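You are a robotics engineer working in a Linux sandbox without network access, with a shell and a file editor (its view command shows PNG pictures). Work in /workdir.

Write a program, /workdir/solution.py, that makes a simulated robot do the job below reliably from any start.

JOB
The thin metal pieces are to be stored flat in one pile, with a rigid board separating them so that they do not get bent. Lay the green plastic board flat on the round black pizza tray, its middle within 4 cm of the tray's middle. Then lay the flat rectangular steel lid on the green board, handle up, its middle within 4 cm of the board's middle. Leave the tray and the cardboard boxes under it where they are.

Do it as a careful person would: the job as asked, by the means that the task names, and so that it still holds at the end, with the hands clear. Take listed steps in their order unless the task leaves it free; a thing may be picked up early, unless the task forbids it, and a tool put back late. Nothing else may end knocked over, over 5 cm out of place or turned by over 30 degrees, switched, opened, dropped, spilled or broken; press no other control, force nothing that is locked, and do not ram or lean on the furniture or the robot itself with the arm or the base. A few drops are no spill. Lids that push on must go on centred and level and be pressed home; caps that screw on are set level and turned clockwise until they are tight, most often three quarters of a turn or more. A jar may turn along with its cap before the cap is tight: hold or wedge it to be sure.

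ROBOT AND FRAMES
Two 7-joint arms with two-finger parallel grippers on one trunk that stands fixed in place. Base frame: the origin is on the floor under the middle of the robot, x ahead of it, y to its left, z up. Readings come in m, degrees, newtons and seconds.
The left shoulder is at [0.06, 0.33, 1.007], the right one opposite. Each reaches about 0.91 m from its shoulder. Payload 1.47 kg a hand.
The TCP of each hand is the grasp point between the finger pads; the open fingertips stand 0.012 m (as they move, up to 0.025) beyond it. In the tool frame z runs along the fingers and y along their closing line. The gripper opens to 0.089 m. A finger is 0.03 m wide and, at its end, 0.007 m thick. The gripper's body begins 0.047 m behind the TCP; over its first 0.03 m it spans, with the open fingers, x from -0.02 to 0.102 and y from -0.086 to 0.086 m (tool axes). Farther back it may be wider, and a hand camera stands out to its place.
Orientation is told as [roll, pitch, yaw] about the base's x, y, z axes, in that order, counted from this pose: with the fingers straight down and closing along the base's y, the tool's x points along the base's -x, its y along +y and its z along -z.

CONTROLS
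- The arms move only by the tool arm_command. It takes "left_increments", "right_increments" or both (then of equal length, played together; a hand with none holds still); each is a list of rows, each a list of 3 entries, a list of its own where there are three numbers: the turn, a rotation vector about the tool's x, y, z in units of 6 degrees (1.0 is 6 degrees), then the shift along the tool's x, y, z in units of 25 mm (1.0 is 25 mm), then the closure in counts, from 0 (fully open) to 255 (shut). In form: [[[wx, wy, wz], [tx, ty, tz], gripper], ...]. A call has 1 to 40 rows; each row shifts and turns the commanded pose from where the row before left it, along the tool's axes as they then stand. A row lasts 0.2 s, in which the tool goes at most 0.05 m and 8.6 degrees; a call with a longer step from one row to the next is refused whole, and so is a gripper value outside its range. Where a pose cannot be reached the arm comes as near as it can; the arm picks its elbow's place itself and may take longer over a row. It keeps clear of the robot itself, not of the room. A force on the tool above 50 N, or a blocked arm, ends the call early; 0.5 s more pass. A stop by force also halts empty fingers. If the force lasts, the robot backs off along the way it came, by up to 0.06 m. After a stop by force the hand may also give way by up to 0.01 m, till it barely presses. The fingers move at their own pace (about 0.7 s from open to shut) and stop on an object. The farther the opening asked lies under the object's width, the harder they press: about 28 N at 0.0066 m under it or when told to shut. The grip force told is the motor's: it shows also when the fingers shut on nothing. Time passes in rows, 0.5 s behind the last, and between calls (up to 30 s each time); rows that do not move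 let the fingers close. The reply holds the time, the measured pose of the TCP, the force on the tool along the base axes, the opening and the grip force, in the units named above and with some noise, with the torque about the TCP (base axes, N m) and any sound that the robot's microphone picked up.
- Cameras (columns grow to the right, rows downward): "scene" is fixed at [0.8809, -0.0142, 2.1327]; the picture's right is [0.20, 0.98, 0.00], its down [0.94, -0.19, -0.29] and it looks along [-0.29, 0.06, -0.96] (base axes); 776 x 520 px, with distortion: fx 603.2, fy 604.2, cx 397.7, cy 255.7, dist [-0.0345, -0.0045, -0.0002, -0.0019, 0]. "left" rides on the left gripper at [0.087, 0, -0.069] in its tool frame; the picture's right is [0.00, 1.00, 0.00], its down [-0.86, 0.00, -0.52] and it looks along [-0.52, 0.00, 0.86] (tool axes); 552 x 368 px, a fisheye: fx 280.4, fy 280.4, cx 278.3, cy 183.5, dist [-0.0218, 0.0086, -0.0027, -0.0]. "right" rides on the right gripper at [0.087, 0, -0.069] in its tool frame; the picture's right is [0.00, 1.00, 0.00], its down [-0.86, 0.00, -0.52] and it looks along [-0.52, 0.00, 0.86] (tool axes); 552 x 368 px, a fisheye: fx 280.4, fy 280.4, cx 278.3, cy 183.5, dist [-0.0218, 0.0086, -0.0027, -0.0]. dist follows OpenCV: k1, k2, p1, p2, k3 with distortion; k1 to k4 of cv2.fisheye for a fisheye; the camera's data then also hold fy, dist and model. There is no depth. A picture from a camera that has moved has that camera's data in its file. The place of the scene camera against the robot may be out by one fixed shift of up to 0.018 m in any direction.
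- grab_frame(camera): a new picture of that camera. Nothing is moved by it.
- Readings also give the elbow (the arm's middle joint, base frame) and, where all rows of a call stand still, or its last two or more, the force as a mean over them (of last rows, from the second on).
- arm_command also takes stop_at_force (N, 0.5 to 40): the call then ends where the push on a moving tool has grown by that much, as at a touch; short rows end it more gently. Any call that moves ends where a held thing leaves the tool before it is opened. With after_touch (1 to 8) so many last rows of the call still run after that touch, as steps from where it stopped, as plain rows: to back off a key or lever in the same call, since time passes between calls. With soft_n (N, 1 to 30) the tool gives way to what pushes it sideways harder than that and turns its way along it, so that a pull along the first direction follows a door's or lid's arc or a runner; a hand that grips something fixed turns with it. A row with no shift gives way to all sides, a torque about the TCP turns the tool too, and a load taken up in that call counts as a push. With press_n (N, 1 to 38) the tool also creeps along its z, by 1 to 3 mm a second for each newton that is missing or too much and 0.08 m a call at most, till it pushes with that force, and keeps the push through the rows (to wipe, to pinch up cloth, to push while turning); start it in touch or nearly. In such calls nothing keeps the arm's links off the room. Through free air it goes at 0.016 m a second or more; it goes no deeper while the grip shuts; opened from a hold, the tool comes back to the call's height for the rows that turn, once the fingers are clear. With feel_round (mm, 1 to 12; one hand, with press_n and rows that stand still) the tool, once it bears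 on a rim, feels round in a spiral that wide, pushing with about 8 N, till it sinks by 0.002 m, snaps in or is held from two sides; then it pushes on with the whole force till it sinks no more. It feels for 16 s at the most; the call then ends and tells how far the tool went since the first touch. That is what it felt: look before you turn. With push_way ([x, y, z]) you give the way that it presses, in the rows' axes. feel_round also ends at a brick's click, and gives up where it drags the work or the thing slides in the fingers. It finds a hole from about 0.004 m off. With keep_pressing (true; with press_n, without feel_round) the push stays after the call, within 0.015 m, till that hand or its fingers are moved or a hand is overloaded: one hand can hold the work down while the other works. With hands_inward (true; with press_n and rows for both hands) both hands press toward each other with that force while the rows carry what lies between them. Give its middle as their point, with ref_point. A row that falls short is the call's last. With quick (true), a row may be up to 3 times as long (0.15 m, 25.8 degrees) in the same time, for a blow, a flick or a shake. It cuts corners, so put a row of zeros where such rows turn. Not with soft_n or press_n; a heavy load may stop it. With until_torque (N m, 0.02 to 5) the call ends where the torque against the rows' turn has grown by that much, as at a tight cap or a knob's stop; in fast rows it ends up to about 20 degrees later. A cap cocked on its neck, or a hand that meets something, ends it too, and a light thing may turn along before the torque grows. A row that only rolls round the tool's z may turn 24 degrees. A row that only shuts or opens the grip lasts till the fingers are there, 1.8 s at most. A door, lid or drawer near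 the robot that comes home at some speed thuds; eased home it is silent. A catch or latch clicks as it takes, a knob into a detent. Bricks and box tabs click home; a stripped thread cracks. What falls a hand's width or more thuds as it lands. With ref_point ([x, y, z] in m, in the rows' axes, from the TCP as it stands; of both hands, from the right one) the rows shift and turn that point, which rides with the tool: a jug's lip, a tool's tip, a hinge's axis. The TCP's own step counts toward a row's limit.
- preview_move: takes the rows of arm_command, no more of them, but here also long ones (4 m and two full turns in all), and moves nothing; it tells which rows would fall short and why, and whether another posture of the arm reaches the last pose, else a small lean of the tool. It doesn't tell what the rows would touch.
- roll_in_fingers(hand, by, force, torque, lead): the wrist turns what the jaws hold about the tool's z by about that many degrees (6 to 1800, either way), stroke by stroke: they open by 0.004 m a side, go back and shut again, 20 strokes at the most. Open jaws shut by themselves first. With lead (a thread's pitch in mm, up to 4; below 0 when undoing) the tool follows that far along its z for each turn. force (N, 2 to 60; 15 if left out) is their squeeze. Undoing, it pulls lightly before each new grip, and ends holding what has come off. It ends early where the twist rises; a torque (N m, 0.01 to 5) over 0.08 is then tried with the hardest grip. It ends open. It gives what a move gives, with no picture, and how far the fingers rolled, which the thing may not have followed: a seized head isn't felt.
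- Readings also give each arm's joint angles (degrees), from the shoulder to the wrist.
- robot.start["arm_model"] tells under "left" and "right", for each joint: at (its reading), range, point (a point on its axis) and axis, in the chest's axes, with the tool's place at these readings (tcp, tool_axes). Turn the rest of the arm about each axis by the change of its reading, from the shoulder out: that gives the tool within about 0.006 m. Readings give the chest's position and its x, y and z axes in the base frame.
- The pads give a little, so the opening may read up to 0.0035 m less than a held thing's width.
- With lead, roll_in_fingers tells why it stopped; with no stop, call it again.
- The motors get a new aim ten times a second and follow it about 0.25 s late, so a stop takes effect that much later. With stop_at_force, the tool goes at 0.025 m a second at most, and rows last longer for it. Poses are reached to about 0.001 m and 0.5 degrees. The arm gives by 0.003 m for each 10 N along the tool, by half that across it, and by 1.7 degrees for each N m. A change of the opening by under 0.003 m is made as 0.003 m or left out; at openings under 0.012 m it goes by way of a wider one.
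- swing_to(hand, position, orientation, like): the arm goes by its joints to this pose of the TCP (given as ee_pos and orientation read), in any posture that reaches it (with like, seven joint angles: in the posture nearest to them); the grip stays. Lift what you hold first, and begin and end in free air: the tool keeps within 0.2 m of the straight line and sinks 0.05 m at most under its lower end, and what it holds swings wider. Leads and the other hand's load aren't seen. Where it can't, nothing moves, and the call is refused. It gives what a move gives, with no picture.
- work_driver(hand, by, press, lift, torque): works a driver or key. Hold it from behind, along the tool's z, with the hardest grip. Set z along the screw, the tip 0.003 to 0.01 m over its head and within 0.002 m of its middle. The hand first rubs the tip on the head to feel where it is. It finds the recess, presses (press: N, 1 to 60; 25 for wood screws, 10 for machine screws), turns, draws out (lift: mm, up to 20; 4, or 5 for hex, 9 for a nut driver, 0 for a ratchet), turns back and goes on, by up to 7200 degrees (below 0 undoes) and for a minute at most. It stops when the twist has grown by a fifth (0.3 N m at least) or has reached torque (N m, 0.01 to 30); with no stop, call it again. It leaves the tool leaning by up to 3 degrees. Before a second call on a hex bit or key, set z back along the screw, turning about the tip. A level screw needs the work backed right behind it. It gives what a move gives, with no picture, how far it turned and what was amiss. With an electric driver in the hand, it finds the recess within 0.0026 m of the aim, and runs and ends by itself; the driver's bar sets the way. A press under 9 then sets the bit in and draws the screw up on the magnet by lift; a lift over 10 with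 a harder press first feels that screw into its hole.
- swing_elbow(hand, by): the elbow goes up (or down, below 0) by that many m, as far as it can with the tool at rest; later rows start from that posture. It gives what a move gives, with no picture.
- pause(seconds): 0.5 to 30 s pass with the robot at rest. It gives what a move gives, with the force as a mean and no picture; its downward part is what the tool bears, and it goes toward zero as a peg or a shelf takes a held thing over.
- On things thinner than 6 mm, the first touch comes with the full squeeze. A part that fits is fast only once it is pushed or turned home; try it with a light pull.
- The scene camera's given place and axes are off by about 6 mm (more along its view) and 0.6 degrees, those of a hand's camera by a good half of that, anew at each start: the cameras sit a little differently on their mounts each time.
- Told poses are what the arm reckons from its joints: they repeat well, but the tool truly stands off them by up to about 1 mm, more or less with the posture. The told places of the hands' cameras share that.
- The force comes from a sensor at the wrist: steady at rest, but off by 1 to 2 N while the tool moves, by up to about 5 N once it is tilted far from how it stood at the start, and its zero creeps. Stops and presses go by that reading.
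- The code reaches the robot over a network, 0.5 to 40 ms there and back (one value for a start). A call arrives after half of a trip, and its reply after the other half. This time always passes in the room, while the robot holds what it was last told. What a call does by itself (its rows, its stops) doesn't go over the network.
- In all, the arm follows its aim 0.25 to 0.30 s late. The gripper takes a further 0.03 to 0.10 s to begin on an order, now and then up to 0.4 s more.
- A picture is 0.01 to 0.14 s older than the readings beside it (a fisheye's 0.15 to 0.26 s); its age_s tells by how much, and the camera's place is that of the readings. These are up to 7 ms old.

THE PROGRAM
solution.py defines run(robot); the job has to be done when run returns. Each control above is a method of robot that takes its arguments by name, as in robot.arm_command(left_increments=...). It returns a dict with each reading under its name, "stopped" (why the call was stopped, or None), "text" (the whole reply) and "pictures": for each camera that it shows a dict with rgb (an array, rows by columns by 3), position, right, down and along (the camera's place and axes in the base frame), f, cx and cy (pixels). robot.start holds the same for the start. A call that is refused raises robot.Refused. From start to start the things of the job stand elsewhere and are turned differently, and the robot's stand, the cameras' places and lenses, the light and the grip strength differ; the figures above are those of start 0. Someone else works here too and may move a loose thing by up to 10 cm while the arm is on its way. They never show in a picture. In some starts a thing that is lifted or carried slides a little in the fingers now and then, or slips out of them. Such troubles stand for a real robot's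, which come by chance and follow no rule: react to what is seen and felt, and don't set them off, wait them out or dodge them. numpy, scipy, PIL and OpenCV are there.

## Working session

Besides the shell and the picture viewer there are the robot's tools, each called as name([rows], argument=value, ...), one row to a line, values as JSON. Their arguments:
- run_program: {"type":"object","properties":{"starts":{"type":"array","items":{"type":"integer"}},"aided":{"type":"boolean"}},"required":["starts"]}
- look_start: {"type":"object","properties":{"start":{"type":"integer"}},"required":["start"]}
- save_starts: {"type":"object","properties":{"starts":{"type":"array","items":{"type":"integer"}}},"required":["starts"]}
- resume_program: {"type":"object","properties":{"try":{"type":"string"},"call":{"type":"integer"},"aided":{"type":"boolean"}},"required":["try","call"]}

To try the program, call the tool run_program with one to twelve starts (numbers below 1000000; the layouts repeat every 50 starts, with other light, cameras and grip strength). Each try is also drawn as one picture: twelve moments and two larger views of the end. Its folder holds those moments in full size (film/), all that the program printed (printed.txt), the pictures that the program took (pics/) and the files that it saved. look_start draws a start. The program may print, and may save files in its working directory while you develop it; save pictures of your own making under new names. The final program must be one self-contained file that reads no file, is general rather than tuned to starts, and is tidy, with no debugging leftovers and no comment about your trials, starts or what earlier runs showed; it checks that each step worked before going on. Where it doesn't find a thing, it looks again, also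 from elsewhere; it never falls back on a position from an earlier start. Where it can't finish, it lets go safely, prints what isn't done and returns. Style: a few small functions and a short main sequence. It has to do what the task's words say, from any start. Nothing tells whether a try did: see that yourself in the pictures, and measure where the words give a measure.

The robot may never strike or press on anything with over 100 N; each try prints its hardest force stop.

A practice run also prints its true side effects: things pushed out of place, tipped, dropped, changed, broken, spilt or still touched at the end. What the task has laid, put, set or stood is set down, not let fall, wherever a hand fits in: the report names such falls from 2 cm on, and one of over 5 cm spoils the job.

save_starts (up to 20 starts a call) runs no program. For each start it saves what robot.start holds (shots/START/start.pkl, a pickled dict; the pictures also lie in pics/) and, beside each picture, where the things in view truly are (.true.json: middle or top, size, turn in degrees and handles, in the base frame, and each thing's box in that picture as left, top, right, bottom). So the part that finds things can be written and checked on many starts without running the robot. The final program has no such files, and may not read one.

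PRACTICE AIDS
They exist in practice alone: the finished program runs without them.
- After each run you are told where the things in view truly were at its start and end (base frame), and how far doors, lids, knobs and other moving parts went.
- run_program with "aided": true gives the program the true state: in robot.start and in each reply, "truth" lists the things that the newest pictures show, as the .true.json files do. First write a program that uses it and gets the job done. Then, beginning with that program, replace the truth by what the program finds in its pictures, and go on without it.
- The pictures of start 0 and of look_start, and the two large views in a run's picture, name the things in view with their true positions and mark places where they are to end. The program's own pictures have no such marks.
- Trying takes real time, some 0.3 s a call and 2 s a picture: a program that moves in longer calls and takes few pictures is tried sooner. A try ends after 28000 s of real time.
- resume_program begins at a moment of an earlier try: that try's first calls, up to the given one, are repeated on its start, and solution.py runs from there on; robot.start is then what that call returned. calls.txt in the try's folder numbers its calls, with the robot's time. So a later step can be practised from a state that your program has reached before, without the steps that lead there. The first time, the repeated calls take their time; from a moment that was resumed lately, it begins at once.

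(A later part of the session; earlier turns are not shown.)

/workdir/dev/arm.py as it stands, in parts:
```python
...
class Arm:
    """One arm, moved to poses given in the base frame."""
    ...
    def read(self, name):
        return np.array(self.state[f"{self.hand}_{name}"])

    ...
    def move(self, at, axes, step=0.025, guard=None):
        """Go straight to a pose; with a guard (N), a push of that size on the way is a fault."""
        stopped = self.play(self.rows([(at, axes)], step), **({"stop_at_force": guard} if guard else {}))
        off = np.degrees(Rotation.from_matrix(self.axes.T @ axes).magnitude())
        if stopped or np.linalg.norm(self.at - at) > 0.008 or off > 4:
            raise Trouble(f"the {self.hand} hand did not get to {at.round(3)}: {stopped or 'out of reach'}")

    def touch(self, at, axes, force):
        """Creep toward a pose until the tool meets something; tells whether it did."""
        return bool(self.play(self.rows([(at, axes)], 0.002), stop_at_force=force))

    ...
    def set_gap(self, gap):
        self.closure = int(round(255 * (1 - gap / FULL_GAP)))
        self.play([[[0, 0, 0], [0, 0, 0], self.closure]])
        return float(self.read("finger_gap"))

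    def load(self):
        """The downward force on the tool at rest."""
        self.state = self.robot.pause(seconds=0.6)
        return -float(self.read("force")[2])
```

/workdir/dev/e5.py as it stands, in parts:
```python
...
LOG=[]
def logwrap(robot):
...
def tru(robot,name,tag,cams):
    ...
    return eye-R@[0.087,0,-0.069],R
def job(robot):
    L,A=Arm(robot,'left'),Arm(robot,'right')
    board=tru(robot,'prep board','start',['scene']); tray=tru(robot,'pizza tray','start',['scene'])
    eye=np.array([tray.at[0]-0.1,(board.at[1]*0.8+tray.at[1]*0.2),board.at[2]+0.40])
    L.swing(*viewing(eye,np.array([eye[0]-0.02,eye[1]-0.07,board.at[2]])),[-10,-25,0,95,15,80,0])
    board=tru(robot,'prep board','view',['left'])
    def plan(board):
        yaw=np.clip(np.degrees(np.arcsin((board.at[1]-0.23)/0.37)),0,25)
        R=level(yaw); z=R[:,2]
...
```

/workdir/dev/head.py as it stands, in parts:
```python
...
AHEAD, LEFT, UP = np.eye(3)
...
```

run_program(starts=[0,3,6,14,17,25], aided=true)

```text
start 0: the program ran to its end; ended at 84 s after 67 calls; force stops 0; side effects: bain lid1 was dropped, not set down; pan lid was let fall 11 cm into its place; picture: runs/007_start0/film.png
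truly, at the start (base frame, m): prep board middle [0.681, 0.347, 0.989], turned 91.0 degrees; pizza tray middle [0.72, -0.01, 0.969], turned 90.0 degrees; pan lid middle [0.658, -0.373, 0.898], turned 25.0 degrees; pizza box middle [0.72, -0.01, 0.94], turned 90.0 degrees
truly, at the end (base frame, m): prep board middle [0.719, -0.01, 0.986], turned 90.0 degrees; pizza tray middle [0.721, -0.01, 0.969], turned 90.0 degrees; pan lid middle [0.657, -0.378, 0.898], turned 25.0 degrees; water urn tap lever middle [0.865, -0.32, 1.053], turned to 0.0 degrees (shut 0.0, open 60.0); water urn heat dial middle [0.912, -0.26, 0.931], turned to 180.0 degrees (shut 180.0, open 0.0); mug middle [0.68, -0.67, 0.927], turned 120.0 degrees; garnish drawer middle [0.663, -0.45, 0.734], slid to 0.0 (shut 0.0, open 0.32); water urn middle [0.995, -0.32, 1.075], turned -90.0 degrees; small steel pan middle [0.688, 0.35, 0.93], turned 90.0 degrees; pizza box middle [0.721, -0.01, 0.94], turned 90.0 degrees; pizza box middle [0.72, -0.01, 0.9], turned 90.0 degrees; teaspoon middle [0.85, -0.75, 0.887], turned 90.0 degrees; urn lid middle [1.021, -0.32, 1.287], turned -90.0 degrees
truly, parts that move: label printer print button slides from 0 (shut) to 4 (open) mm: -0 at the start, -0 to -0 on the way, -0 at the end; label printer roll cover turns from 0 (shut) to 100 (open) degrees: 0 at the start, 0 to 0 on the way, 0 at the end; cup drawer slides from 0 (shut) to 320 (open) mm: 0 at the start, 0 to 0 on the way, 0 at the end; water urn tap lever turns from 0 (shut) to 60 (open) degrees: 0 at the start, 0 to 0 on the way, 0 at the end; water urn heat dial turns from 180 (shut) to 0 (open) degrees: 180 at the start, 180 to 180 on the way, 180 at the end; garnish drawer slides from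 0 (shut) to 320 (open) mm: 0 at the start, 0 to 0 on the way, 0 at the end
1, -0.01, 0.969] 90.0 tilt 0; n lid [0.658, -0.373, 0.898] 25.0 tilt 0;
   arm_c 69.3 r [0.6341, -0.3842, 0.9767] F [0.0, -0.5, -1.1] M [0.09, -0.07, 0.02] gap 0.0496 q [-5, 8, -4, 112, 19, 43, 44]  
      see right lid3 board [0.719, -0.01, 0.986] 90.0 tilt 0;  tray [0.721, -0.01, 0.969] 90.0 tilt 0; n lid [0.658, -0.373, 0.898] 25.0 tilt 0;
   arm_c 70.5 r [0.6484, -0.3777, 0.9382] F [0.1, -0.6, -1.0] M [0.08, -0.05, 0.03] gap 0.0496 q [-4, 13, -3, 112, 20, 38, 43]  
   arm_c 74.0 r [0.6571, -0.3739, 0.9164] F [0.2, -0.5, -0.5] M [0.05, -0.02, 0.02] gap 0.0496 q [-4, 16, -3, 112, 21, 35, 42] stopped in row 14 (right hand): the force on the tool changed by as much as was asked; the commanded pose now  
   arm_c 74.7 r [0.6559, -0.3736, 0.9178] F [0.3, -0.2, -1.3] M [0.04, -0.02, 0.02] gap 0.0496 q [-4, 16, -3, 112, 21, 35, 43]  
   pause 75.9 r [0.656, -0.3738, 0.9186] F [0.4, -0.5, -1.1] M [0.07, -0.02, 0.04] gap 0.0496 q [-4, 16, -3, 112, 21, 35, 43]  
      see right lid4 board [0.719, -0.01, 0.986] 90.0 tilt 0;  tray [0.721, -0.01, 0.969] 90.0 tilt 0; n lid [0.658, -0.373, 0.898] 25.0 tilt 1;
   arm_c 77.1 r [0.6561, -0.3737, 0.9183] F [0.3, 0.1, -1.0] M [-0.05, -0.15, 0.02] gap 0.0076 q [-4, 16, -3, 112, 22, 35, 43]  
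   arm_c 78.5 r [0.6563, -0.3739, 0.9336] F [0.4, -0.2, -3.4] M [0.04, 0.0, 0.01] gap 0.0076 q [-4, 14, -3, 111, 21, 37, 44]  
   pause 79.7 r [0.6563, -0.3737, 0.9333] F [0.4, -0.3, -3.4] M [0.05, -0.02, 0.01] gap 0.0076 q [-4, 14, -3, 111, 21, 37, 44]  
   preview every row is in reach
   arm_c 80.7 r [0.6396, -0.3853, 0.933] F [0.3, -0.1, -2.9] M [0.01, -0.01, 0.02] gap 0.0076 q [-5, 12, -3, 114, 22, 37, 41]  
   arm_c 83.4 r [0.6404, -0.3861, 1.0598] F [0.4, -0.2, -1.2] M [0.04, -0.01, 0.01] gap 0.0 q [-5, 6, -5, 101, 15, 56, 49] stopped in row 11 (right hand): the held thing left the tool; the commanded pose is now the measured one 
TROUBLE the right hand did not get to [ 0.64  -0.386  1.061]: stopped in row 11 (right hand): the held thing left the tool; the commanded pose is now the measured one
      see scene trouble board [0.719, -0.01, 0.986] 90.0 tilt 0;  tray [0.721, -0.01, 0.969] 90.0 tilt 0; n lid [0.657, -0.378, 0.898] 25.0 tilt 0;
      see left trouble board [0.719, -0.01, 0.986] 90.0 tilt 0;  tray [0.721, -0.01, 0.969] 90.0 tilt 0; n lid [0.657, -0.378, 0.898] 25.0 tilt 0;
      see right trouble board [0.719, -0.01, 0.986] 90.0 tilt 0;  tray [0.721, -0.01, 0.969] 90.0 tilt 0; n lid [0.657, -0.378, 0.898] 25.0 tilt 0;

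start 3: the program ran to its end; ended at 54 s after 47 calls; force stops 0; side effects: none; picture: runs/007_start3/film.png
truly, at the start (base frame, m): prep board middle [0.681, 0.247, 0.989], turned 91.0 degrees; pizza tray middle [0.72, -0.11, 0.969], turned 90.0 degrees; pan lid middle [0.658, -0.378, 0.898], turned 89.0 degrees; pizza box middle [0.72, -0.11, 0.94], turned 90.0 degrees
truly, at the end (base frame, m): prep board middle [0.719, -0.112, 0.986], turned 90.0 degrees; pizza tray middle [0.721, -0.11, 0.969], turned 90.0 degrees; pan lid middle [0.658, -0.378, 0.898], turned 89.0 degrees; pizza box middle [0.721, -0.11, 0.94], turned 90.0 degrees; pizza box middle [0.72, -0.11, 0.9], turned 90.0 degrees; small steel pan middle [0.688, 0.25, 0.93], turned 90.0 degrees; cup drawer middle [0.663, -0.03, 0.734], slid to 0.0 (shut 0.0, open 0.32); water urn tap lever middle [0.865, -0.42, 1.053], turned to 0.0 degrees (shut 0.0, open 60.0)
truly, parts that move: label printer print button slides from 0 (shut) to 4 (open) mm: -0 at the start, -0 to -0 on the way, -0 at the end; label printer roll cover turns from 0 (shut) to 100 (open) degrees: 0 at the start, 0 to 0 on the way, 0 at the end; cup drawer slides from 0 (shut) to 320 (open) mm: 0 at the start, 0 to 0 on the way, 0 at the end; label scale tare button slides from 0 (shut) to 2 (open) mm: -0 at the start, -0 to -0 on the way, -0 at the end; ramekin drawer slides from 0 (shut) to 320 (open) mm: 0 at the start, 0 to 0 on the way, 0 at the end; water urn heat dial turns from 180 (shut) to 0 (open) degrees: 180 at the start, 180 to 180 on the way, 180 at the end; water urn tap lever turns from 0 (shut) to 60 (open) degrees: 0 at the start, 0 to 0 on the way, 0 at the end
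 0.3] M [0.0, 0.05, 0.03] gap 0.03 q [57, -3, -19, 150, -141, 64, 70]  
      see left set board [0.646, -0.11, 0.986] 91.0 tilt 0;  tray [0.72, -0.11, 0.969] 90.0 tilt 0; n lid [0.658, -0.378, 0.898] 89.0 tilt 0;
   arm_c 38.1 r [0.4798, -0.1186, 0.9848] F [-0.4, 0.0, 0.3] M [0.01, 0.04, 0.04] gap 0.03 q [59, -11, -15, 159, -134, 69, 66]  
   arm_c 39.9 r [0.4804, -0.1189, 1.1249] F [-0.7, 0.2, 0.2] M [0.0, 0.03, -0.01] gap 0.03 q [56, -32, -14, 152, -125, 53, 39]  
   arm_c 41.0 r [0.4802, -0.1191, 1.125] F [-0.5, 0.0, 0.2] M [0.01, 0.03, 0.03] gap 0.0888 q [56, -32, -14, 152, -125, 53, 39]  
      see left off board [0.646, -0.11, 0.986] 91.0 tilt 0;  tray [0.72, -0.11, 0.969] 90.0 tilt 0; n lid [0.658, -0.378, 0.898] 89.0 tilt 0;
      see scene off board [0.646, -0.11, 0.986] 91.0 tilt 0;  tray [0.72, -0.11, 0.969] 90.0 tilt 0; n lid [0.658, -0.378, 0.898] 89.0 tilt 0;
      see left off board [0.646, -0.11, 0.986] 91.0 tilt 0;  tray [0.72, -0.11, 0.969] 90.0 tilt 0; n lid [0.658, -0.378, 0.898] 89.0 tilt 0;
   swing 45.6 r [0.4808, -0.1103, 1.125] F [-0.1, -0.1, -0.1] M [0.02, 0.0, 0.0] gap 0.0888 q [38, 1, -10, 90, 0, 89, -153]  
   arm_c 47.3 r [0.4817, -0.1102, 0.995] F [0.1, 0.1, 0.0] M [-0.01, 0.02, 0.0] gap 0.0888 q [37, 0, -9, 112, 0, 68, -153]  
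   arm_c 51.8 r [0.5794, -0.1107, 0.995] F [-3.4, 0.1, 0.9] M [0.02, -0.04, 0.01] gap 0.0888 q [32, 18, -11, 90, 3, 73, -159]  
   arm_c 52.6 r [0.5598, -0.1101, 0.9945] F [0.1, 0.0, 0.1] M [0.0, 0.02, 0.0] gap 0.0888 q [33, 14, -10, 96, 2, 70, -158]  
   arm_c 54.3 r [0.5605, -0.1098, 1.1234] F [0.2, 0.4, -0.4] M [-0.05, 0.03, -0.01] gap 0.0888 q [31, 17, -9, 70, 3, 94, -158]  
      see left pushed board [0.719, -0.112, 0.986] 90.0 tilt 0;  tray [0.721, -0.11, 0.969] 90.0 tilt 0; n lid [0.658, -0.378, 0.898] 89.0 tilt 0;
      see scene lid0 board [0.719, -0.112, 0.986] 90.0 tilt 0;  tray [0.721, -0.11, 0.969] 90.0 tilt 0; n lid [0.658, -0.378, 0.898] 89.0 tilt 0;
TROUBLE the right arm cannot swing to [ 0.658 -0.378  1.151]: it found no way there; nothing moved
      see scene trouble board [0.719, -0.112, 0.986] 90.0 tilt 0;  tray [0.721, -0.11, 0.969] 90.0 tilt 0; n lid [0.658, -0.378, 0.898] 89.0 tilt 0;
      see left trouble board [0.719, -0.112, 0.986] 90.0 tilt 0;  tray [0.721, -0.11, 0.969] 90.0 tilt 0; n lid [0.658, -0.378, 0.898] 89.0 tilt 0;
      see right trouble board [0.719, -0.112, 0.986] 90.0 tilt 0;  tray [0.721, -0.11, 0.969] 90.0 tilt 0; n lid [0.658, -0.378, 0.898] 89.0 tilt 0;

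start 6: the program ran to its end; ended at 77 s after 67 calls; force stops 0; side effects: none; picture: runs/007_start6/film.png
truly, at the start (base frame, m): prep board middle [0.63, 0.247, 0.989], turned 91.0 degrees; pizza tray middle [0.67, -0.11, 0.969], turned 90.0 degrees; pan lid middle [0.585, -0.486, 0.898], turned -165.0 degrees; label scale tare button middle [0.686, 0.64, 0.944], slid to -0.0 (shut 0.0, open 0.002); pizza box middle [0.67, -0.11, 0.94], turned 90.0 degrees
truly, at the end (base frame, m): prep board middle [0.669, -0.112, 0.986], turned 89.0 degrees; pizza tray middle [0.671, -0.11, 0.969], turned 90.0 degrees; pan lid middle [0.596, -0.484, 0.898], turned -165.0 degrees; water urn tap lever middle [0.815, -0.42, 1.053], turned to 0.0 degrees (shut 0.0, open 60.0); garnish drawer middle [0.613, -0.55, 0.734], slid to 0.0 (shut 0.0, open 0.32); mug middle [0.63, -0.77, 0.927], turned 120.0 degrees; water urn heat dial middle [0.862, -0.36, 0.931], turned to 180.0 degrees (shut 180.0, open 0.0); pizza box middle [0.671, -0.11, 0.94], turned 90.0 degrees; water urn middle [0.946, -0.42, 1.075], turned -90.0 degrees; pizza box middle [0.67, -0.11, 0.9], turned 90.0 degrees; small steel pan middle [0.638, 0.25, 0.93], turned 90.0 degrees; teaspoon middle [0.8, -0.85, 0.887], turned 90.0 degrees
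truly, parts that move: label scale tare button slides from 0 (shut) to 2 (open) mm: -0 at the start, -0 to -0 on the way, -0 at the end; label printer roll cover turns from 0 (shut) to 100 (open) degrees: 0 at the start, 0 to 0 on the way, 0 at the end; cup drawer slides from 0 (shut) to 320 (open) mm: 0 at the start, 0 to 0 on the way, 0 at the end; label printer print button slides from 0 (shut) to 4 (open) mm: -0 at the start, -0 to -0 on the way, -0 at the end; water urn tap lever turns from 0 (shut) to 60 (open) degrees: 0 at the start, 0 to 0 on the way, 0 at the end; water urn heat dial turns from 180 (shut) to 0 (open) degrees: 180 at the start, 180 to 180 on the way, 180 at the end; garnish drawer slides from 0 (shut) to 320 (open) mm: 0 at the start, 0 to 0 on the way, 0 at the end
, 0.969] 90.0 tilt 0; n lid [0.585, -0.486, 0.898] -165.0 tilt 0;
   arm_c 64.8 r [0.5601, -0.4927, 0.9765] F [0.0, -0.5, -0.3] M [0.07, -0.03, 0.03] gap 0.0496 q [8, -1, -30, 123, 19, 42, 41]  
      see right lid3 board [0.669, -0.112, 0.986] 89.0 tilt 0;  tray [0.671, -0.11, 0.969] 90.0 tilt 0; n lid [0.585, -0.486, 0.898] -165.0 tilt 0;
   arm_c 65.8 r [0.5744, -0.4887, 0.9392] F [0.4, 0.0, -0.1] M [-0.01, 0.04, 0.0] gap 0.0496 q [8, 4, -29, 123, 24, 37, 36]  
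   arm_c 69.3 r [0.5832, -0.4861, 0.9164] F [0.0, 0.0, -0.2] M [0.0, -0.03, -0.01] gap 0.0496 q [8, 8, -28, 123, 29, 35, 34] stopped in row 15 (right hand): the force on the tool changed by as much as was asked; the commanded pose now  
   arm_c 70.1 r [0.5831, -0.4862, 0.9186] F [0.1, -0.1, -0.2] M [0.02, -0.01, 0.0] gap 0.0496 q [8, 8, -28, 123, 29, 35, 34]  
   pause 71.2 r [0.5831, -0.4862, 0.9184] F [0.0, 0.0, -0.3] M [0.01, -0.02, -0.02] gap 0.0496 q [8, 8, -28, 123, 29, 35, 34]  
      see right lid4 board [0.669, -0.112, 0.986] 89.0 tilt 0;  tray [0.671, -0.11, 0.969] 90.0 tilt 0; n lid [0.585, -0.486, 0.898] -165.0 tilt 1;
   arm_c 72.5 r [0.5832, -0.4861, 0.9184] F [0.5, -0.1, -0.3] M [-0.01, -0.02, 0.04] gap 0.0076 q [8, 8, -28, 123, 29, 35, 34]  
   arm_c 73.8 r [0.5826, -0.4866, 0.9324] F [-0.2, 0.1, -2.5] M [-0.03, -0.03, -0.02] gap 0.008 q [8, 6, -28, 122, 26, 37, 36]  
   pause 75.0 r [0.5826, -0.4866, 0.9322] F [-0.1, -0.2, -2.6] M [0.02, -0.03, 0.0] gap 0.008 q [8, 7, -28, 122, 26, 37, 36]  
   preview every row is in reach
   arm_c 75.8 r [0.5852, -0.4853, 0.9326] F [0.0, -0.2, -2.5] M [0.02, -0.01, 0.0] gap 0.008 q [8, 7, -28, 121, 27, 37, 36]  
   arm_c 77.0 r [0.5852, -0.4862, 0.978] F [-0.1, 0.3, -0.4] M [-0.02, -0.06, -0.03] gap 0.0 q [8, 3, -29, 118, 21, 43, 42] stopped in row 4 (right hand): the held thing left the tool; the commanded pose is now the measured one 
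TROUBLE the right hand did not get to [ 0.585 -0.486  1.061]: stopped in row 4 (right hand): the held thing left the tool; the commanded pose is now the measured one
      see scene trouble board [0.669, -0.112, 0.986] 89.0 tilt 0;  tray [0.671, -0.11, 0.969] 90.0 tilt 0; n lid [0.596, -0.484, 0.898] -165.0 tilt 1;
      see left trouble board [0.669, -0.112, 0.986] 89.0 tilt 0;  tray [0.671, -0.11, 0.969] 90.0 tilt 0; n lid [0.596, -0.484, 0.898] -165.0 tilt 1;
      see right trouble board [0.669, -0.112, 0.986] 89.0 tilt 0;  tray [0.671, -0.11, 0.969] 90.0 tilt 0; n lid [0.596, -0.484, 0.898] -165.0 tilt 1;

start 14: the program ran to its end; ended at 102 s after 79 calls; force stops 0; side effects: none; picture: runs/007_start14/film.png
truly, at the start (base frame, m): prep board middle [0.631, 0.297, 0.989], turned 91.0 degrees; pizza tray middle [0.67, -0.06, 0.969], turned 90.0 degrees; pan lid middle [0.623, -0.446, 0.898], turned 33.0 degrees; pizza box middle [0.67, -0.06, 0.94], turned 90.0 degrees; label scale tare button middle [0.686, 0.69, 0.944], slid to -0.0 (shut 0.0, open 0.002); pizza box middle [0.67, -0.06, 0.9], turned 90.0 degrees
truly, at the end (base frame, m): prep board middle [0.67, -0.062, 0.986], turned 90.0 degrees; pizza tray middle [0.672, -0.06, 0.969], turned 90.0 degrees; pan lid middle [0.673, -0.062, 1.013], turned -1.0 degrees; pizza box middle [0.671, -0.06, 0.94], turned 90.0 degrees; pizza box middle [0.67, -0.06, 0.9], turned 90.0 degrees; water urn tap lever middle [0.815, -0.37, 1.053], turned to 0.0 degrees (shut 0.0, open 60.0); small steel pan middle [0.638, 0.3, 0.93], turned 90.0 degrees; water urn heat dial middle [0.862, -0.31, 0.931], turned to 180.0 degrees (shut 180.0, open 0.0)
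truly, parts that move: label scale tare button slides from 0 (shut) to 2 (open) mm: -0 at the start, -0 to -0 on the way, -0 at the end; label printer print button slides from 0 (shut) to 4 (open) mm: -0 at the start, -0 to -0 on the way, -0 at the end; label printer roll cover turns from 0 (shut) to 100 (open) degrees: 0 at the start, 0 to 0 on the way, 0 at the end; cup drawer slides from 0 (shut) to 320 (open) mm: 0 at the start, 0 to 0 on the way, 0 at the end; water urn tap lever turns from 0 (shut) to 60 (open) degrees: 0 at the start, 0 to 0 on the way, 0 at the end; water urn heat dial turns from 180 (shut) to 0 (open) degrees: 180 at the start, 180 to 180 on the way, 180 at the end; garnish drawer slides from 0 (shut) to 320 (open) mm: 0 at the start, 0 to 0 on the way, 0 at the end
.9335] F [0.6, -0.7, -2.3] M [0.1, 0.05, 0.06] gap 0.0075 q [-23, 12, 6, 112, 22, 43, 26]  
   preview every row is in reach
   arm_c 77.3 r [0.5896, -0.4464, 0.9334] F [0.7, -0.3, -2.4] M [0.04, 0.08, 0.05] gap 0.0075 q [-24, 7, 6, 119, 25, 42, 23]  
   arm_c 80.1 r [0.5898, -0.4458, 1.0615] F [0.6, -0.7, -2.1] M [0.08, 0.06, 0.06] gap 0.0075 q [-24, 1, 5, 106, 20, 60, 31]  
   pause 81.3 r [0.5898, -0.4456, 1.0611] F [0.7, -0.6, -2.2] M [0.08, 0.06, 0.07] gap 0.0075 q [-24, 1, 5, 106, 20, 60, 30]  
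      see right lid5 board [0.67, -0.062, 0.986] 90.0 tilt 0;  tray [0.671, -0.06, 0.969] 90.0 tilt 0; n lid [0.593, -0.444, 1.04] 33.0 tilt 0;
   arm_c 88.3 r [0.5889, -0.0615, 1.0601] F [0.9, -0.5, -2.2] M [0.09, 0.1, 0.05] gap 0.0075 q [1, 9, 32, 99, -20, 56, 130]  
   arm_c 90.3 r [0.6709, -0.0622, 1.061] F [0.8, 0.0, -2.4] M [0.01, 0.09, 0.01] gap 0.0075 q [3, 25, 32, 79, -27, 62, 129]  
   pause 91.5 r [0.6707, -0.0619, 1.0617] F [0.8, -0.6, -2.4] M [0.09, 0.07, 0.04] gap 0.0075 q [3, 25, 32, 79, -27, 62, 129]  
      see left lid6 board [0.67, -0.062, 0.986] 90.0 tilt 0;  tray [0.671, -0.06, 0.969] 90.0 tilt 0; n lid [0.674, -0.061, 1.041] 0.0 tilt 1;
      see right lid6 board [0.67, -0.062, 0.986] 90.0 tilt 0;  tray [0.671, -0.06, 0.969] 90.0 tilt 0; n lid [0.674, -0.061, 1.041] 0.0 tilt 1;
   arm_c 95.6 r [0.6692, -0.0622, 1.0337] F [0.6, -0.5, -1.6] M [0.06, 0.09, 0.03] gap 0.0075 q [3, 26, 31, 82, -28, 59, 130] stopped in row 17 (right hand): the force on the tool changed by as much as was asked; the commanded pose now  
   pause 96.7 r [0.6694, -0.0622, 1.0338] F [0.9, -0.3, -2.3] M [0.04, 0.09, 0.03] gap 0.0075 q [3, 25, 31, 82, -28, 58, 130]  
   arm_c 97.7 r [0.6694, -0.0622, 1.0338] F [0.7, -0.5, -0.2] M [0.09, 0.05, 0.04] gap 0.0299 q [3, 25, 31, 82, -28, 58, 130]  
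   arm_c 99.7 r [0.6471, -0.0621, 1.0895] F [1.0, -0.7, 0.0] M [0.12, 0.11, 0.05] gap 0.0299 q [3, 21, 32, 80, -24, 65, 128]  
   arm_c 101.9 r [0.5271, -0.1633, 1.1683] F [1.1, -0.6, -0.2] M [0.09, 0.11, 0.04] gap 0.0299 q [-7, -13, 26, 103, -2, 68, 110]  
      see scene end board [0.67, -0.062, 0.986] 90.0 tilt 0;  tray [0.672, -0.06, 0.969] 90.0 tilt 0; n lid [0.673, -0.062, 1.013] -1.0 tilt 1;
      see right end board [0.67, -0.062, 0.986] 90.0 tilt 0;  tray [0.672, -0.06, 0.969] 90.0 tilt 0; n lid [0.673, -0.062, 1.013] -1.0 tilt 1;
      see left end board [0.67, -0.062, 0.986] 90.0 tilt 0;  tray [0.672, -0.06, 0.969] 90.0 tilt 0; n lid [0.673, -0.062, 1.013] -1.0 tilt 1;

start 17: the program ran to its end; ended at 103 s after 79 calls; force stops 0; side effects: none; picture: runs/007_start17/film.png
truly, at the start (base frame, m): prep board middle [0.681, 0.347, 0.989], turned 91.0 degrees; pizza tray middle [0.72, -0.01, 0.969], turned 90.0 degrees; pan lid middle [0.659, -0.388, 0.898], turned -69.0 degrees
truly, at the end (base frame, m): prep board middle [0.72, -0.011, 0.986], turned 90.0 degrees; pizza tray middle [0.721, -0.01, 0.969], turned 90.0 degrees; pan lid middle [0.727, -0.011, 1.013], turned -1.0 degrees; pizza box middle [0.721, -0.01, 0.94], turned 90.0 degrees; pizza box middle [0.72, -0.01, 0.9], turned 90.0 degrees; water urn tap lever middle [0.865, -0.32, 1.053], turned to 0.0 degrees (shut 0.0, open 60.0); small steel pan middle [0.688, 0.35, 0.93], turned 90.0 degrees; water urn heat dial middle [0.912, -0.26, 0.931], turned to 180.0 degrees (shut 180.0, open 0.0)
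truly, parts that move: label printer print button slides from 0 (shut) to 4 (open) mm: -0 at the start, -0 to -0 on the way, -0 at the end; label printer roll cover turns from 0 (shut) to 100 (open) degrees: 0 at the start, 0 to 0 on the way, 0 at the end; cup drawer slides from 0 (shut) to 320 (open) mm: 0 at the start, 0 to 0 on the way, 0 at the end; water urn tap lever turns from 0 (shut) to 60 (open) degrees: 0 at the start, 0 to 0 on the way, 0 at the end; water urn heat dial turns from 180 (shut) to 0 (open) degrees: 180 at the start, 180 to 180 on the way, 180 at the end; garnish drawer slides from 0 (shut) to 320 (open) mm: 0 at the start, 0 to 0 on the way, 0 at the end
3] M [-0.03, -0.01, -0.01] gap 0.0076 q [10, 22, -10, 98, -21, 54, -9]  
   preview every row is in reach
   arm_c 79.3 r [0.6395, -0.3873, 0.9326] F [-0.1, -0.2, -2.2] M [0.03, 0.0, 0.01] gap 0.0076 q [10, 18, -11, 104, -22, 53, -8]  
   arm_c 82.1 r [0.6393, -0.3884, 1.0619] F [-0.2, -0.2, -1.9] M [0.04, -0.01, 0.0] gap 0.0076 q [10, 14, -10, 88, -19, 71, -15]  
   pause 83.2 r [0.6393, -0.3883, 1.0618] F [-0.3, 0.0, -1.9] M [0.02, -0.02, 0.01] gap 0.0076 q [10, 14, -10, 88, -19, 71, -15]  
      see right lid5 board [0.72, -0.011, 0.986] 90.0 tilt 0;  tray [0.721, -0.01, 0.969] 90.0 tilt 0; n lid [0.642, -0.391, 1.041] -70.0 tilt 0;
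   arm_c 90.3 r [0.6397, -0.0103, 1.0591] F [-0.1, -0.4, -2.3] M [0.06, -0.02, 0.02] gap 0.008 q [25, 23, 10, 79, -18, 61, -50]  
   arm_c 92.5 r [0.7199, -0.0116, 1.0609] F [-0.6, 0.0, -2.7] M [0.0, -0.11, 0.01] gap 0.008 q [25, 43, 9, 47, -18, 72, -57]  
   pause 93.6 r [0.7198, -0.0118, 1.0613] F [-0.8, 0.0, -2.5] M [0.0, -0.12, 0.0] gap 0.008 q [25, 43, 9, 47, -18, 72, -57]  
      see left lid6 board [0.72, -0.011, 0.986] 90.0 tilt 0;  tray [0.721, -0.01, 0.969] 90.0 tilt 0; n lid [0.727, -0.011, 1.031] -1.0 tilt 2;
      see right lid6 board [0.72, -0.011, 0.986] 90.0 tilt 0;  tray [0.721, -0.01, 0.969] 90.0 tilt 0; n lid [0.727, -0.011, 1.031] -1.0 tilt 2;
   arm_c 96.7 r [0.7204, -0.0116, 1.0434] F [-0.5, -0.9, -1.5] M [0.17, -0.09, 0.03] gap 0.008 q [24, 41, 9, 52, -18, 68, -56] stopped in row 12 (right hand): the force on the tool changed by as much as was asked; the commanded pose now  
   pause 97.9 r [0.7204, -0.0115, 1.0435] F [-0.4, -0.5, -2.3] M [0.07, -0.07, 0.02] gap 0.008 q [24, 42, 9, 52, -18, 68, -56]  
   arm_c 99.1 r [0.7204, -0.0115, 1.0435] F [-0.2, -0.4, -0.1] M [0.06, -0.05, 0.02] gap 0.03 q [24, 42, 9, 52, -18, 68, -56]  
   arm_c 100.9 r [0.6975, -0.0113, 1.0985] F [-0.2, -0.2, -0.3] M [0.03, -0.05, 0.0] gap 0.03 q [26, 39, 9, 47, -18, 76, -57]  
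   arm_c 103.1 r [0.5776, -0.1116, 1.1781] F [-0.6, -0.5, -0.7] M [0.07, -0.12, 0.02] gap 0.03 q [17, 2, 10, 86, -11, 72, -61]  
      see scene end board [0.72, -0.011, 0.986] 90.0 tilt 0;  tray [0.721, -0.01, 0.969] 90.0 tilt 0; n lid [0.727, -0.011, 1.013] -1.0 tilt 0;
      see right end board [0.72, -0.011, 0.986] 90.0 tilt 0;  tray [0.721, -0.01, 0.969] 90.0 tilt 0; n lid [0.727, -0.011, 1.013] -1.0 tilt 0;
      see left end board [0.72, -0.011, 0.986] 90.0 tilt 0;  tray [0.721, -0.01, 0.969] 90.0 tilt 0; n lid [0.727, -0.011, 1.013] -1.0 tilt 0;

start 25: the program ran to its end; ended at 99 s after 79 calls; force stops 0; side effects: none; picture: runs/007_start25/film.png
truly, at the start (base frame, m): prep board middle [0.58, 0.347, 0.989], turned 91.0 degrees; pizza tray middle [0.62, -0.01, 0.969], turned 90.0 degrees; pan lid middle [0.557, -0.386, 0.898], turned 61.0 degrees
truly, at the end (base frame, m): prep board middle [0.619, -0.012, 0.986], turned 90.0 degrees; pizza tray middle [0.621, -0.01, 0.969], turned 90.0 degrees; pan lid middle [0.624, -0.013, 1.013], turned -1.0 degrees; pizza box middle [0.621, -0.01, 0.94], turned 90.0 degrees; pizza box middle [0.62, -0.01, 0.9], turned 90.0 degrees; water urn tap lever middle [0.765, -0.32, 1.053], turned to 0.0 degrees (shut 0.0, open 60.0); small steel pan middle [0.588, 0.35, 0.93], turned 90.0 degrees; water urn heat dial middle [0.812, -0.26, 0.931], turned to 180.0 degrees (shut 180.0, open 0.0)
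truly, parts that move: label printer roll cover turns from 0 (shut) to 100 (open) degrees: 0 at the start, 0 to 0 on the way, 0 at the end; cup drawer slides from 0 (shut) to 320 (open) mm: 0 at the start, 0 to 0 on the way, 0 at the end; label printer print button slides from 0 (shut) to 4 (open) mm: -0 at the start, -0 to -0 on the way, -0 at the end; water urn tap lever turns from 0 (shut) to 60 (open) degrees: 0 at the start, 0 to 0 on the way, 0 at the end; water urn heat dial turns from 180 (shut) to 0 (open) degrees: 180 at the start, 180 to 180 on the way, 180 at the end; garnish drawer slides from 0 (shut) to 320 (open) mm: 0 at the start, 0 to 0 on the way, 0 at the end
4, -0.05, -0.03] gap 0.0077 q [0, 4, -15, 120, 29, 54, -3]  
   preview every row is in reach
   arm_c 75.1 r [0.5405, -0.3861, 0.9343] F [-0.3, 0.0, -2.0] M [-0.02, -0.01, -0.01] gap 0.0077 q [0, 1, -15, 124, 28, 52, -3]  
   arm_c 77.8 r [0.5397, -0.386, 1.0607] F [-0.5, 0.1, -2.0] M [-0.04, -0.04, -0.01] gap 0.0077 q [0, -5, -15, 110, 22, 70, 7]  
   pause 78.9 r [0.5398, -0.3858, 1.061] F [-0.3, 0.0, -2.1] M [-0.02, -0.03, -0.01] gap 0.0077 q [0, -5, -15, 110, 22, 70, 7]  
      see right lid5 board [0.619, -0.012, 0.986] 90.0 tilt 0;  tray [0.621, -0.01, 0.969] 90.0 tilt 0; n lid [0.542, -0.383, 1.04] 60.0 tilt 0;
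   arm_c 85.9 r [0.5402, -0.0116, 1.0589] F [0.0, 0.0, -2.1] M [0.0, 0.0, -0.02] gap 0.0077 q [13, 6, 26, 101, -20, 58, 137]  
   arm_c 87.9 r [0.6191, -0.013, 1.0613] F [-0.3, 0.1, -2.0] M [-0.01, -0.02, -0.03] gap 0.0077 q [14, 20, 24, 84, -23, 61, 134]  
   pause 89.0 r [0.6189, -0.0131, 1.0615] F [-0.2, 0.1, -2.2] M [-0.01, -0.02, -0.03] gap 0.0077 q [14, 20, 24, 84, -23, 61, 134]  
      see left lid6 board [0.619, -0.012, 0.986] 90.0 tilt 0;  tray [0.621, -0.01, 0.969] 90.0 tilt 0; n lid [0.622, -0.014, 1.04] -1.0 tilt 0;
      see right lid6 board [0.619, -0.012, 0.986] 90.0 tilt 0;  tray [0.621, -0.01, 0.969] 90.0 tilt 0; n lid [0.622, -0.014, 1.04] -1.0 tilt 0;
   arm_c 93.1 r [0.6195, -0.0125, 1.0347] F [-0.3, -0.1, -1.5] M [0.03, 0.01, -0.01] gap 0.0077 q [14, 20, 23, 88, -24, 57, 135] stopped in row 18 (right hand): the force on the tool changed by as much as was asked; the commanded pose now  
   pause 94.2 r [0.6198, -0.0123, 1.0348] F [-0.1, 0.0, -2.0] M [0.01, 0.01, -0.02] gap 0.0077 q [14, 20, 23, 88, -24, 57, 135]  
   arm_c 95.3 r [0.6194, -0.0127, 1.0346] F [-0.3, 0.0, -0.1] M [0.0, -0.03, -0.03] gap 0.0301 q [14, 20, 23, 88, -24, 57, 135]  
   arm_c 97.0 r [0.5964, -0.0125, 1.09] F [-0.3, 0.0, -0.1] M [0.01, -0.03, -0.02] gap 0.0301 q [15, 15, 24, 86, -21, 64, 134]  
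   arm_c 99.3 r [0.477, -0.1132, 1.1699] F [-0.2, 0.0, 0.2] M [0.01, -0.01, -0.02] gap 0.0301 q [10, -16, 19, 106, -6, 70, 120]  
      see scene end board [0.619, -0.012, 0.986] 90.0 tilt 0;  tray [0.621, -0.01, 0.969] 90.0 tilt 0; n lid [0.624, -0.013, 1.013] -1.0 tilt 1;
      see right end board [0.619, -0.012, 0.986] 90.0 tilt 0;  tray [0.621, -0.01, 0.969] 90.0 tilt 0; n lid [0.624, -0.013, 1.013] -1.0 tilt 1;
      see left end board [0.619, -0.012, 0.986] 90.0 tilt 0;  tray [0.621, -0.01, 0.969] 90.0 tilt 0; n lid [0.624, -0.013, 1.013] -1.0 tilt 1;
```

```bash
cd /workdir/runs; tail -12 007_start0/calls.txt | tr '\n' ';'; echo; grep -E "see .* (lifted|carry|set) " 007_start*/printed.txt | sed 's/tray.*//;s/.printed.txt: *see left//' | awk '{printf "%s | ", $0; if (NR%5==0) print ""}' | sed 's/007_start[0-9]* //2g;s/board //g'
cd /workdir/dev; python3 - <<'E'
s=open('e5.py').read()
s=s.replace("LOG=[]\n","LOG=[]\n_F=open('log.txt','w')\ndef say(*a): _F.write(' '.join(map(str,a))+'\\n'); _F.flush()\n")
a,b=s.split('def job(robot):')
open('logw.py','w').write(a.replace('print(','say('))
open('e5job.py','w').write('def job(robot):'+b)
E
cat > e6.py <<'E'
def run(robot):
    robot=logwrap(robot); A=Arm(robot,'right'); A.closure=255; A.load(); R=A.axes; p=A.at
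    try:
        for i in range(1,14):
            A.move(p+0.01*i*UP,R,step=0.012); tru(robot,'pan lid','up',['right'])
        for i in range(1,14):
            A.move(p+0.13*UP+0.03*i*LEFT,R,step=0.012); tru(robot,'pan lid','side',['right'])
    except Trouble as e: say(e)
    pickle.dump(LOG,open('log.pkl','wb'))
E
cat head.py arm.py logw.py e6.py > ../solution.py
```

```text
56 74.7 s arm_command;57 75.9 s pause;58 75.9 s grab_frame;59 77.1 s arm_command;60 78.5 s arm_command;61 79.7 s pause;62 79.7 s preview_move;63 80.7 s arm_command;64 83.4 s arm_command;65 83.5 s grab_frame;66 83.5 s grab_frame;67 83.5 s grab_frame;
007_start0 lifted [0.685, 0.35, 1.007] 91.0 tilt 2;   | carry [0.648, 0.233, 1.005] 91.0 tilt 2;   | carry [0.648, 0.113, 1.003] 91.0 tilt 2;   | carry [0.65, -0.008, 1.006] 91.0 tilt 2;   | set [0.651, -0.007, 0.986] 91.0 tilt 0;   | 
007_start14 lifted [0.629, 0.298, 1.006] 91.0 tilt 1;   | carry [0.594, 0.178, 1.008] 91.0 tilt 1;   | carry [0.593, 0.061, 1.008] 90.0 tilt 1;   | carry [0.595, -0.06, 1.007] 91.0 tilt 1;   | set [0.594, -0.06, 0.986] 91.0 tilt 0;   | 
007_start17 lifted [0.681, 0.347, 1.006] 90.0 tilt 1;   | carry [0.646, 0.229, 1.009] 91.0 tilt 1;   | carry [0.645, 0.112, 1.008] 91.0 tilt 1;   | carry [0.646, -0.009, 1.008] 90.0 tilt 1;   | set [0.646, -0.008, 0.986] 91.0 tilt 0;   | 
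007_start25 lifted [0.58, 0.348, 1.007] 91.0 tilt 1;   | carry [0.545, 0.231, 1.008] 91.0 tilt 1;   | carry [0.544, 0.111, 1.007] 91.0 tilt 1;   | carry [0.545, -0.009, 1.008] 91.0 tilt 1;   | set [0.545, -0.008, 0.986] 91.0 tilt 0;   | 
007_start3 lifted [0.68, 0.248, 1.005] 91.0 tilt 1;   | carry [0.645, 0.13, 1.008] 91.0 tilt 1;   | carry [0.644, 0.012, 1.007] 91.0 tilt 1;   | carry [0.645, -0.11, 1.007] 91.0 tilt 1;   | set [0.646, -0.11, 0.986] 91.0 tilt 0;   | 
007_start6 lifted [0.631, 0.248, 1.01] 91.0 tilt 1;   | carry [0.595, 0.13, 1.01] 90.0 tilt 1;   | carry [0.596, 0.011, 1.01] 90.0 tilt 1;   | carry [0.596, -0.11, 1.008] 90.0 tilt 1;   | set [0.596, -0.109, 0.986] 91.0 tilt 0;   | 
```

resume_program(try="007_start0", call=63, aided=true)

```text
start 0: the program ran to its end; ended at 91 s after 20 calls; force stops 0; side effects: bain lid1 was dropped, not set down; pan lid was let fall 10 cm into its place; picture: runs/008_start0/film.png
truly, at the start (base frame, m): prep board middle [0.681, 0.347, 0.989], turned 91.0 degrees; pizza tray middle [0.72, -0.01, 0.969], turned 90.0 degrees; pan lid middle [0.658, -0.373, 0.898], turned 25.0 degrees; pizza box middle [0.72, -0.01, 0.94], turned 90.0 degrees
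truly, at the end (base frame, m): prep board middle [0.719, -0.01, 0.986], turned 90.0 degrees; pizza tray middle [0.721, -0.01, 0.969], turned 90.0 degrees; pan lid middle [0.649, -0.38, 0.898], turned 24.0 degrees; water urn tap lever middle [0.865, -0.32, 1.053], turned to 0.0 degrees (shut 0.0, open 60.0); garnish drawer middle [0.663, -0.45, 0.734], slid to 0.0 (shut 0.0, open 0.32); water urn heat dial middle [0.912, -0.26, 0.931], turned to 180.0 degrees (shut 180.0, open 0.0); mug middle [0.68, -0.67, 0.927], turned 120.0 degrees; water urn middle [0.995, -0.32, 1.075], turned -90.0 degrees; pizza box middle [0.721, -0.01, 0.94], turned 90.0 degrees; small steel pan middle [0.688, 0.35, 0.93], turned 90.0 degrees; pizza box middle [0.72, -0.01, 0.9], turned 90.0 degrees; teaspoon middle [0.85, -0.75, 0.887], turned 90.0 degrees
truly, parts that move: label printer print button slides from 0 (shut) to 4 (open) mm: -0 at the start, -0 to -0 on the way, -0 at the end; label printer roll cover turns from 0 (shut) to 100 (open) degrees: 0 at the start, 0 to 0 on the way, 0 at the end; cup drawer slides from 0 (shut) to 320 (open) mm: 0 at the start, 0 to 0 on the way, 0 at the end; water urn tap lever turns from 0 (shut) to 60 (open) degrees: 0 at the start, 0 to 0 on the way, 0 at the end; water urn heat dial turns from 180 (shut) to 0 (open) degrees: 180 at the start, 180 to 180 on the way, 180 at the end; garnish drawer slides from 0 (shut) to 320 (open) mm: 0 at the start, 0 to 0 on the way, 0 at the end
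```

```bash
cd /workdir/runs; sed 's/board.*n lid//;s/ M \[[^]]*\]//;s/ q \[[^]]*\]//' 008_start0/log.txt | paste - - | cut -c1-230; echo; grep -A14 "see left in" 007_start0/printed.txt | grep -v see | sed 's/ q \[[^]]*\]//' | head -5; grep -h -A3 "see left in" 007_start6/printed.txt 007_start17/printed.txt | grep -v see | sed 's/ q \[[^]]*\]//'; python3 -c "
import pickle
L=pickle.load(open('008_start0/log.pkl','rb'))
from PIL import Image
M=Image.new('RGB',(200*len(L),260))
for i,l in enumerate(L): M.paste(Image.fromarray(l['pic']['rgb'][90:350,180:380]),(200*i,0))
M.save('/workdir/pics/a.png')"
```

```text
   pause 81.8 r [0.6399, -0.3855, 0.9328] F [0.2, -0.1, -3.0] gap 0.0076  	   arm_c 82.8 r [0.6395, -0.3856, 0.9434] F [0.3, 0.1, -2.9] gap 0.0076  
      see right up  [0.643, -0.384, 0.923] 25.0 tilt 1;	   arm_c 83.7 r [0.6406, -0.386, 0.9527] F [0.4, -0.4, -3.3] gap 0.0076  
      see right up  [0.644, -0.384, 0.932] 25.0 tilt 1;	   arm_c 84.5 r [0.6401, -0.3855, 0.9623] F [0.5, -0.1, -3.3] gap 0.0076  
      see right up  [0.644, -0.384, 0.942] 25.0 tilt 1;	   arm_c 85.3 r [0.639, -0.3852, 0.973] F [-0.4, -0.3, -3.2] gap 0.0076  
      see right up  [0.643, -0.384, 0.953] 25.0 tilt 0;	   arm_c 86.2 r [0.6406, -0.3858, 0.9825] F [0.5, -0.1, -3.1] gap 0.0076  
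      see right up  [0.644, -0.384, 0.962] 25.0 tilt 1;	   arm_c 87.0 r [0.6394, -0.3855, 0.993] F [0.3, -0.4, -3.6] gap 0.0076  
      see right up  [0.643, -0.384, 0.973] 25.0 tilt 1;	   arm_c 87.9 r [0.6398, -0.3854, 1.0028] F [0.3, -0.3, -3.1] gap 0.0076  
      see right up  [0.644, -0.384, 0.983] 25.0 tilt 0;	   arm_c 88.7 r [0.64, -0.3854, 1.0128] F [0.2, -0.1, -3.6] gap 0.0076  
      see right up  [0.644, -0.384, 0.993] 25.0 tilt 0;	   arm_c 89.5 r [0.6399, -0.3858, 1.0233] F [0.4, -0.3, -3.3] gap 0.0076  
      see right up  [0.644, -0.384, 1.003] 25.0 tilt 1;	   arm_c 90.6 r [0.6397, -0.3854, 1.0331] F [0.0, -0.1, -0.8] gap 0.0 stopped in row 1 (right hand): the held thing left the tool; the commanded pose is now the measured one 
the right hand did not get to [ 0.64  -0.386  1.033]: stopped in row 1 (right hand): the held thing left the tool; the commanded pose is now the measured one	

   arm_c 16.3 r [0.5722, 0.3103, 0.9888] F [2.7, -0.8, -2.3] M [0.11, -0.34, 0.23] gap 0.0179  
   arm_c 19.1 r [0.572, 0.3106, 1.0105] F [2.6, -1.1, -11.0] M [-0.24, 0.66, 0.25] gap 0.0188  
   pause 20.2 r [0.5716, 0.3107, 1.0098] F [2.3, -1.0, -10.9] M [-0.24, 0.7, 0.24] gap 0.0188  
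   arm_c 23.8 r [0.5348, 0.1941, 1.0087] F [2.6, -0.9, -10.8] M [-0.26, 0.71, 0.26] gap 0.0188  
   pause 25.0 r [0.5348, 0.1939, 1.0089] F [2.6, -0.8, -10.9] M [-0.26, 0.71, 0.23] gap 0.0188  
   arm_c 15.8 r [0.5199, 0.2412, 0.9878] F [0.5, -0.5, -2.0] M [-0.03, 0.0, -0.01] gap 0.0181  
   arm_c 17.7 r [0.5197, 0.2421, 1.0099] F [0.5, -0.9, -9.1] M [-0.02, 0.82, 0.16] gap 0.0181  
   pause 18.8 r [0.5199, 0.2417, 1.0096] F [0.3, -0.9, -9.1] M [-0.04, 0.9, 0.12] gap 0.0181  
--
   arm_c 15.9 r [0.571, 0.3101, 0.9886] F [-0.7, -0.9, -1.4] M [-0.03, -0.3, 0.11] gap 0.018  
   arm_c 18.0 r [0.5709, 0.3101, 1.0078] F [-0.6, -1.1, -10.8] M [-0.27, 0.68, 0.13] gap 0.018  
   pause 19.2 r [0.5714, 0.3106, 1.0073] F [-0.6, -0.8, -10.1] M [-0.28, 0.75, 0.1] gap 0.018  
```

View /workdir/pics/a.png

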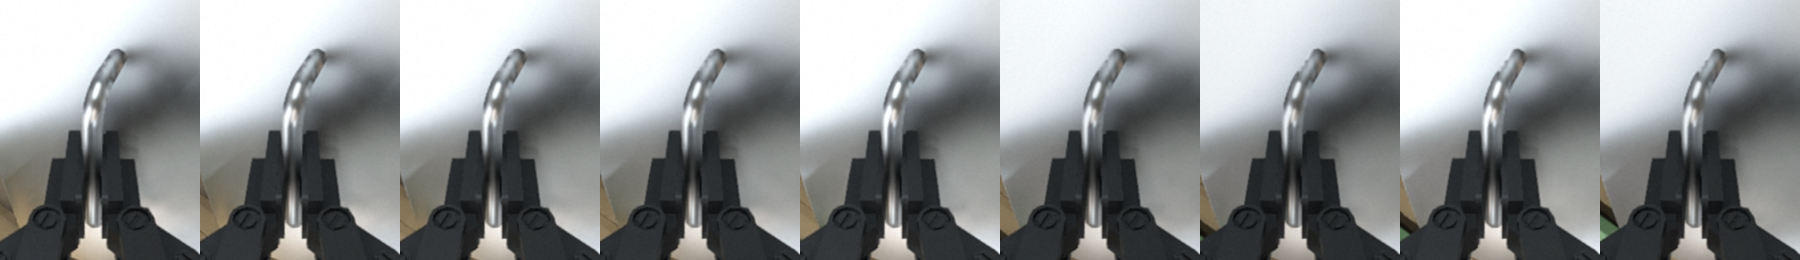

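```bash
cd /workdir/dev; cat > e6.py <<'E'
def run(robot):
    robot=logwrap(robot); A=Arm(robot,'right'); A.closure=112; A.load(); R=A.axes
    try:
        A.move(A.at+[0.0018,0.0008,0.001],R)
        A.set_gap(0.016); A.touch(A.at+0.015*R[:,2],R,3); A.load(); tru(robot,'pan lid','deep',['right'])
        A.set_gap(0); A.load(); p=A.at
        for i in range(1,8):
            A.move(p+0.02*i*UP,R,step=0.012); tru(robot,'pan lid','up',['right'])
        for i in range(1,8):
            A.move(p+0.14*UP+0.05*i*LEFT-0.01*i*AHEAD,R,step=0.012); tru(robot,'pan lid','side',['right'])
    except Trouble as e: say(e)
    pickle.dump(LOG,open('log.pkl','wb'))
E
cat head.py arm.py logw.py e6.py > ../solution.py
```

```text
(no output)
```

resume_program(try="007_start0", call=58, aided=true)

```text
start 0: the program ran to its end; ended at 91 s after 19 calls; force stops 0; side effects: bain lid1 was dropped, not set down; pan lid was let fall 10 cm into its place; picture: runs/009_start0/film.png
truly, at the start (base frame, m): prep board middle [0.681, 0.347, 0.989], turned 91.0 degrees; pizza tray middle [0.72, -0.01, 0.969], turned 90.0 degrees; pan lid middle [0.658, -0.373, 0.898], turned 25.0 degrees; pizza box middle [0.72, -0.01, 0.94], turned 90.0 degrees
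truly, at the end (base frame, m): prep board middle [0.719, -0.01, 0.986], turned 90.0 degrees; pizza tray middle [0.721, -0.01, 0.969], turned 90.0 degrees; pan lid middle [0.675, -0.362, 0.898], turned 26.0 degrees; water urn tap lever middle [0.865, -0.32, 1.053], turned to 0.0 degrees (shut 0.0, open 60.0); water urn heat dial middle [0.912, -0.26, 0.931], turned to 180.0 degrees (shut 180.0, open 0.0); garnish drawer middle [0.663, -0.45, 0.734], slid to 0.0 (shut 0.0, open 0.32); mug middle [0.68, -0.67, 0.927], turned 120.0 degrees; water urn middle [0.995, -0.32, 1.075], turned -90.0 degrees; pizza box middle [0.721, -0.01, 0.94], turned 90.0 degrees; pizza box middle [0.72, -0.01, 0.9], turned 90.0 degrees; small steel pan middle [0.688, 0.35, 0.93], turned 90.0 degrees; teaspoon middle [0.85, -0.75, 0.887], turned 90.0 degrees; urn lid middle [1.021, -0.32, 1.287], turned -90.0 degrees
truly, parts that move: label printer print button slides from 0 (shut) to 4 (open) mm: -0 at the start, -0 to -0 on the way, -0 at the end; label printer roll cover turns from 0 (shut) to 100 (open) degrees: 0 at the start, 0 to 0 on the way, 0 at the end; cup drawer slides from 0 (shut) to 320 (open) mm: 0 at the start, 0 to 0 on the way, 0 at the end; water urn tap lever turns from 0 (shut) to 60 (open) degrees: 0 at the start, 0 to 0 on the way, 0 at the end; water urn heat dial turns from 180 (shut) to 0 (open) degrees: 180 at the start, 180 to 180 on the way, 180 at the end; garnish drawer slides from 0 (shut) to 320 (open) mm: 0 at the start, 0 to 0 on the way, 0 at the end
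```

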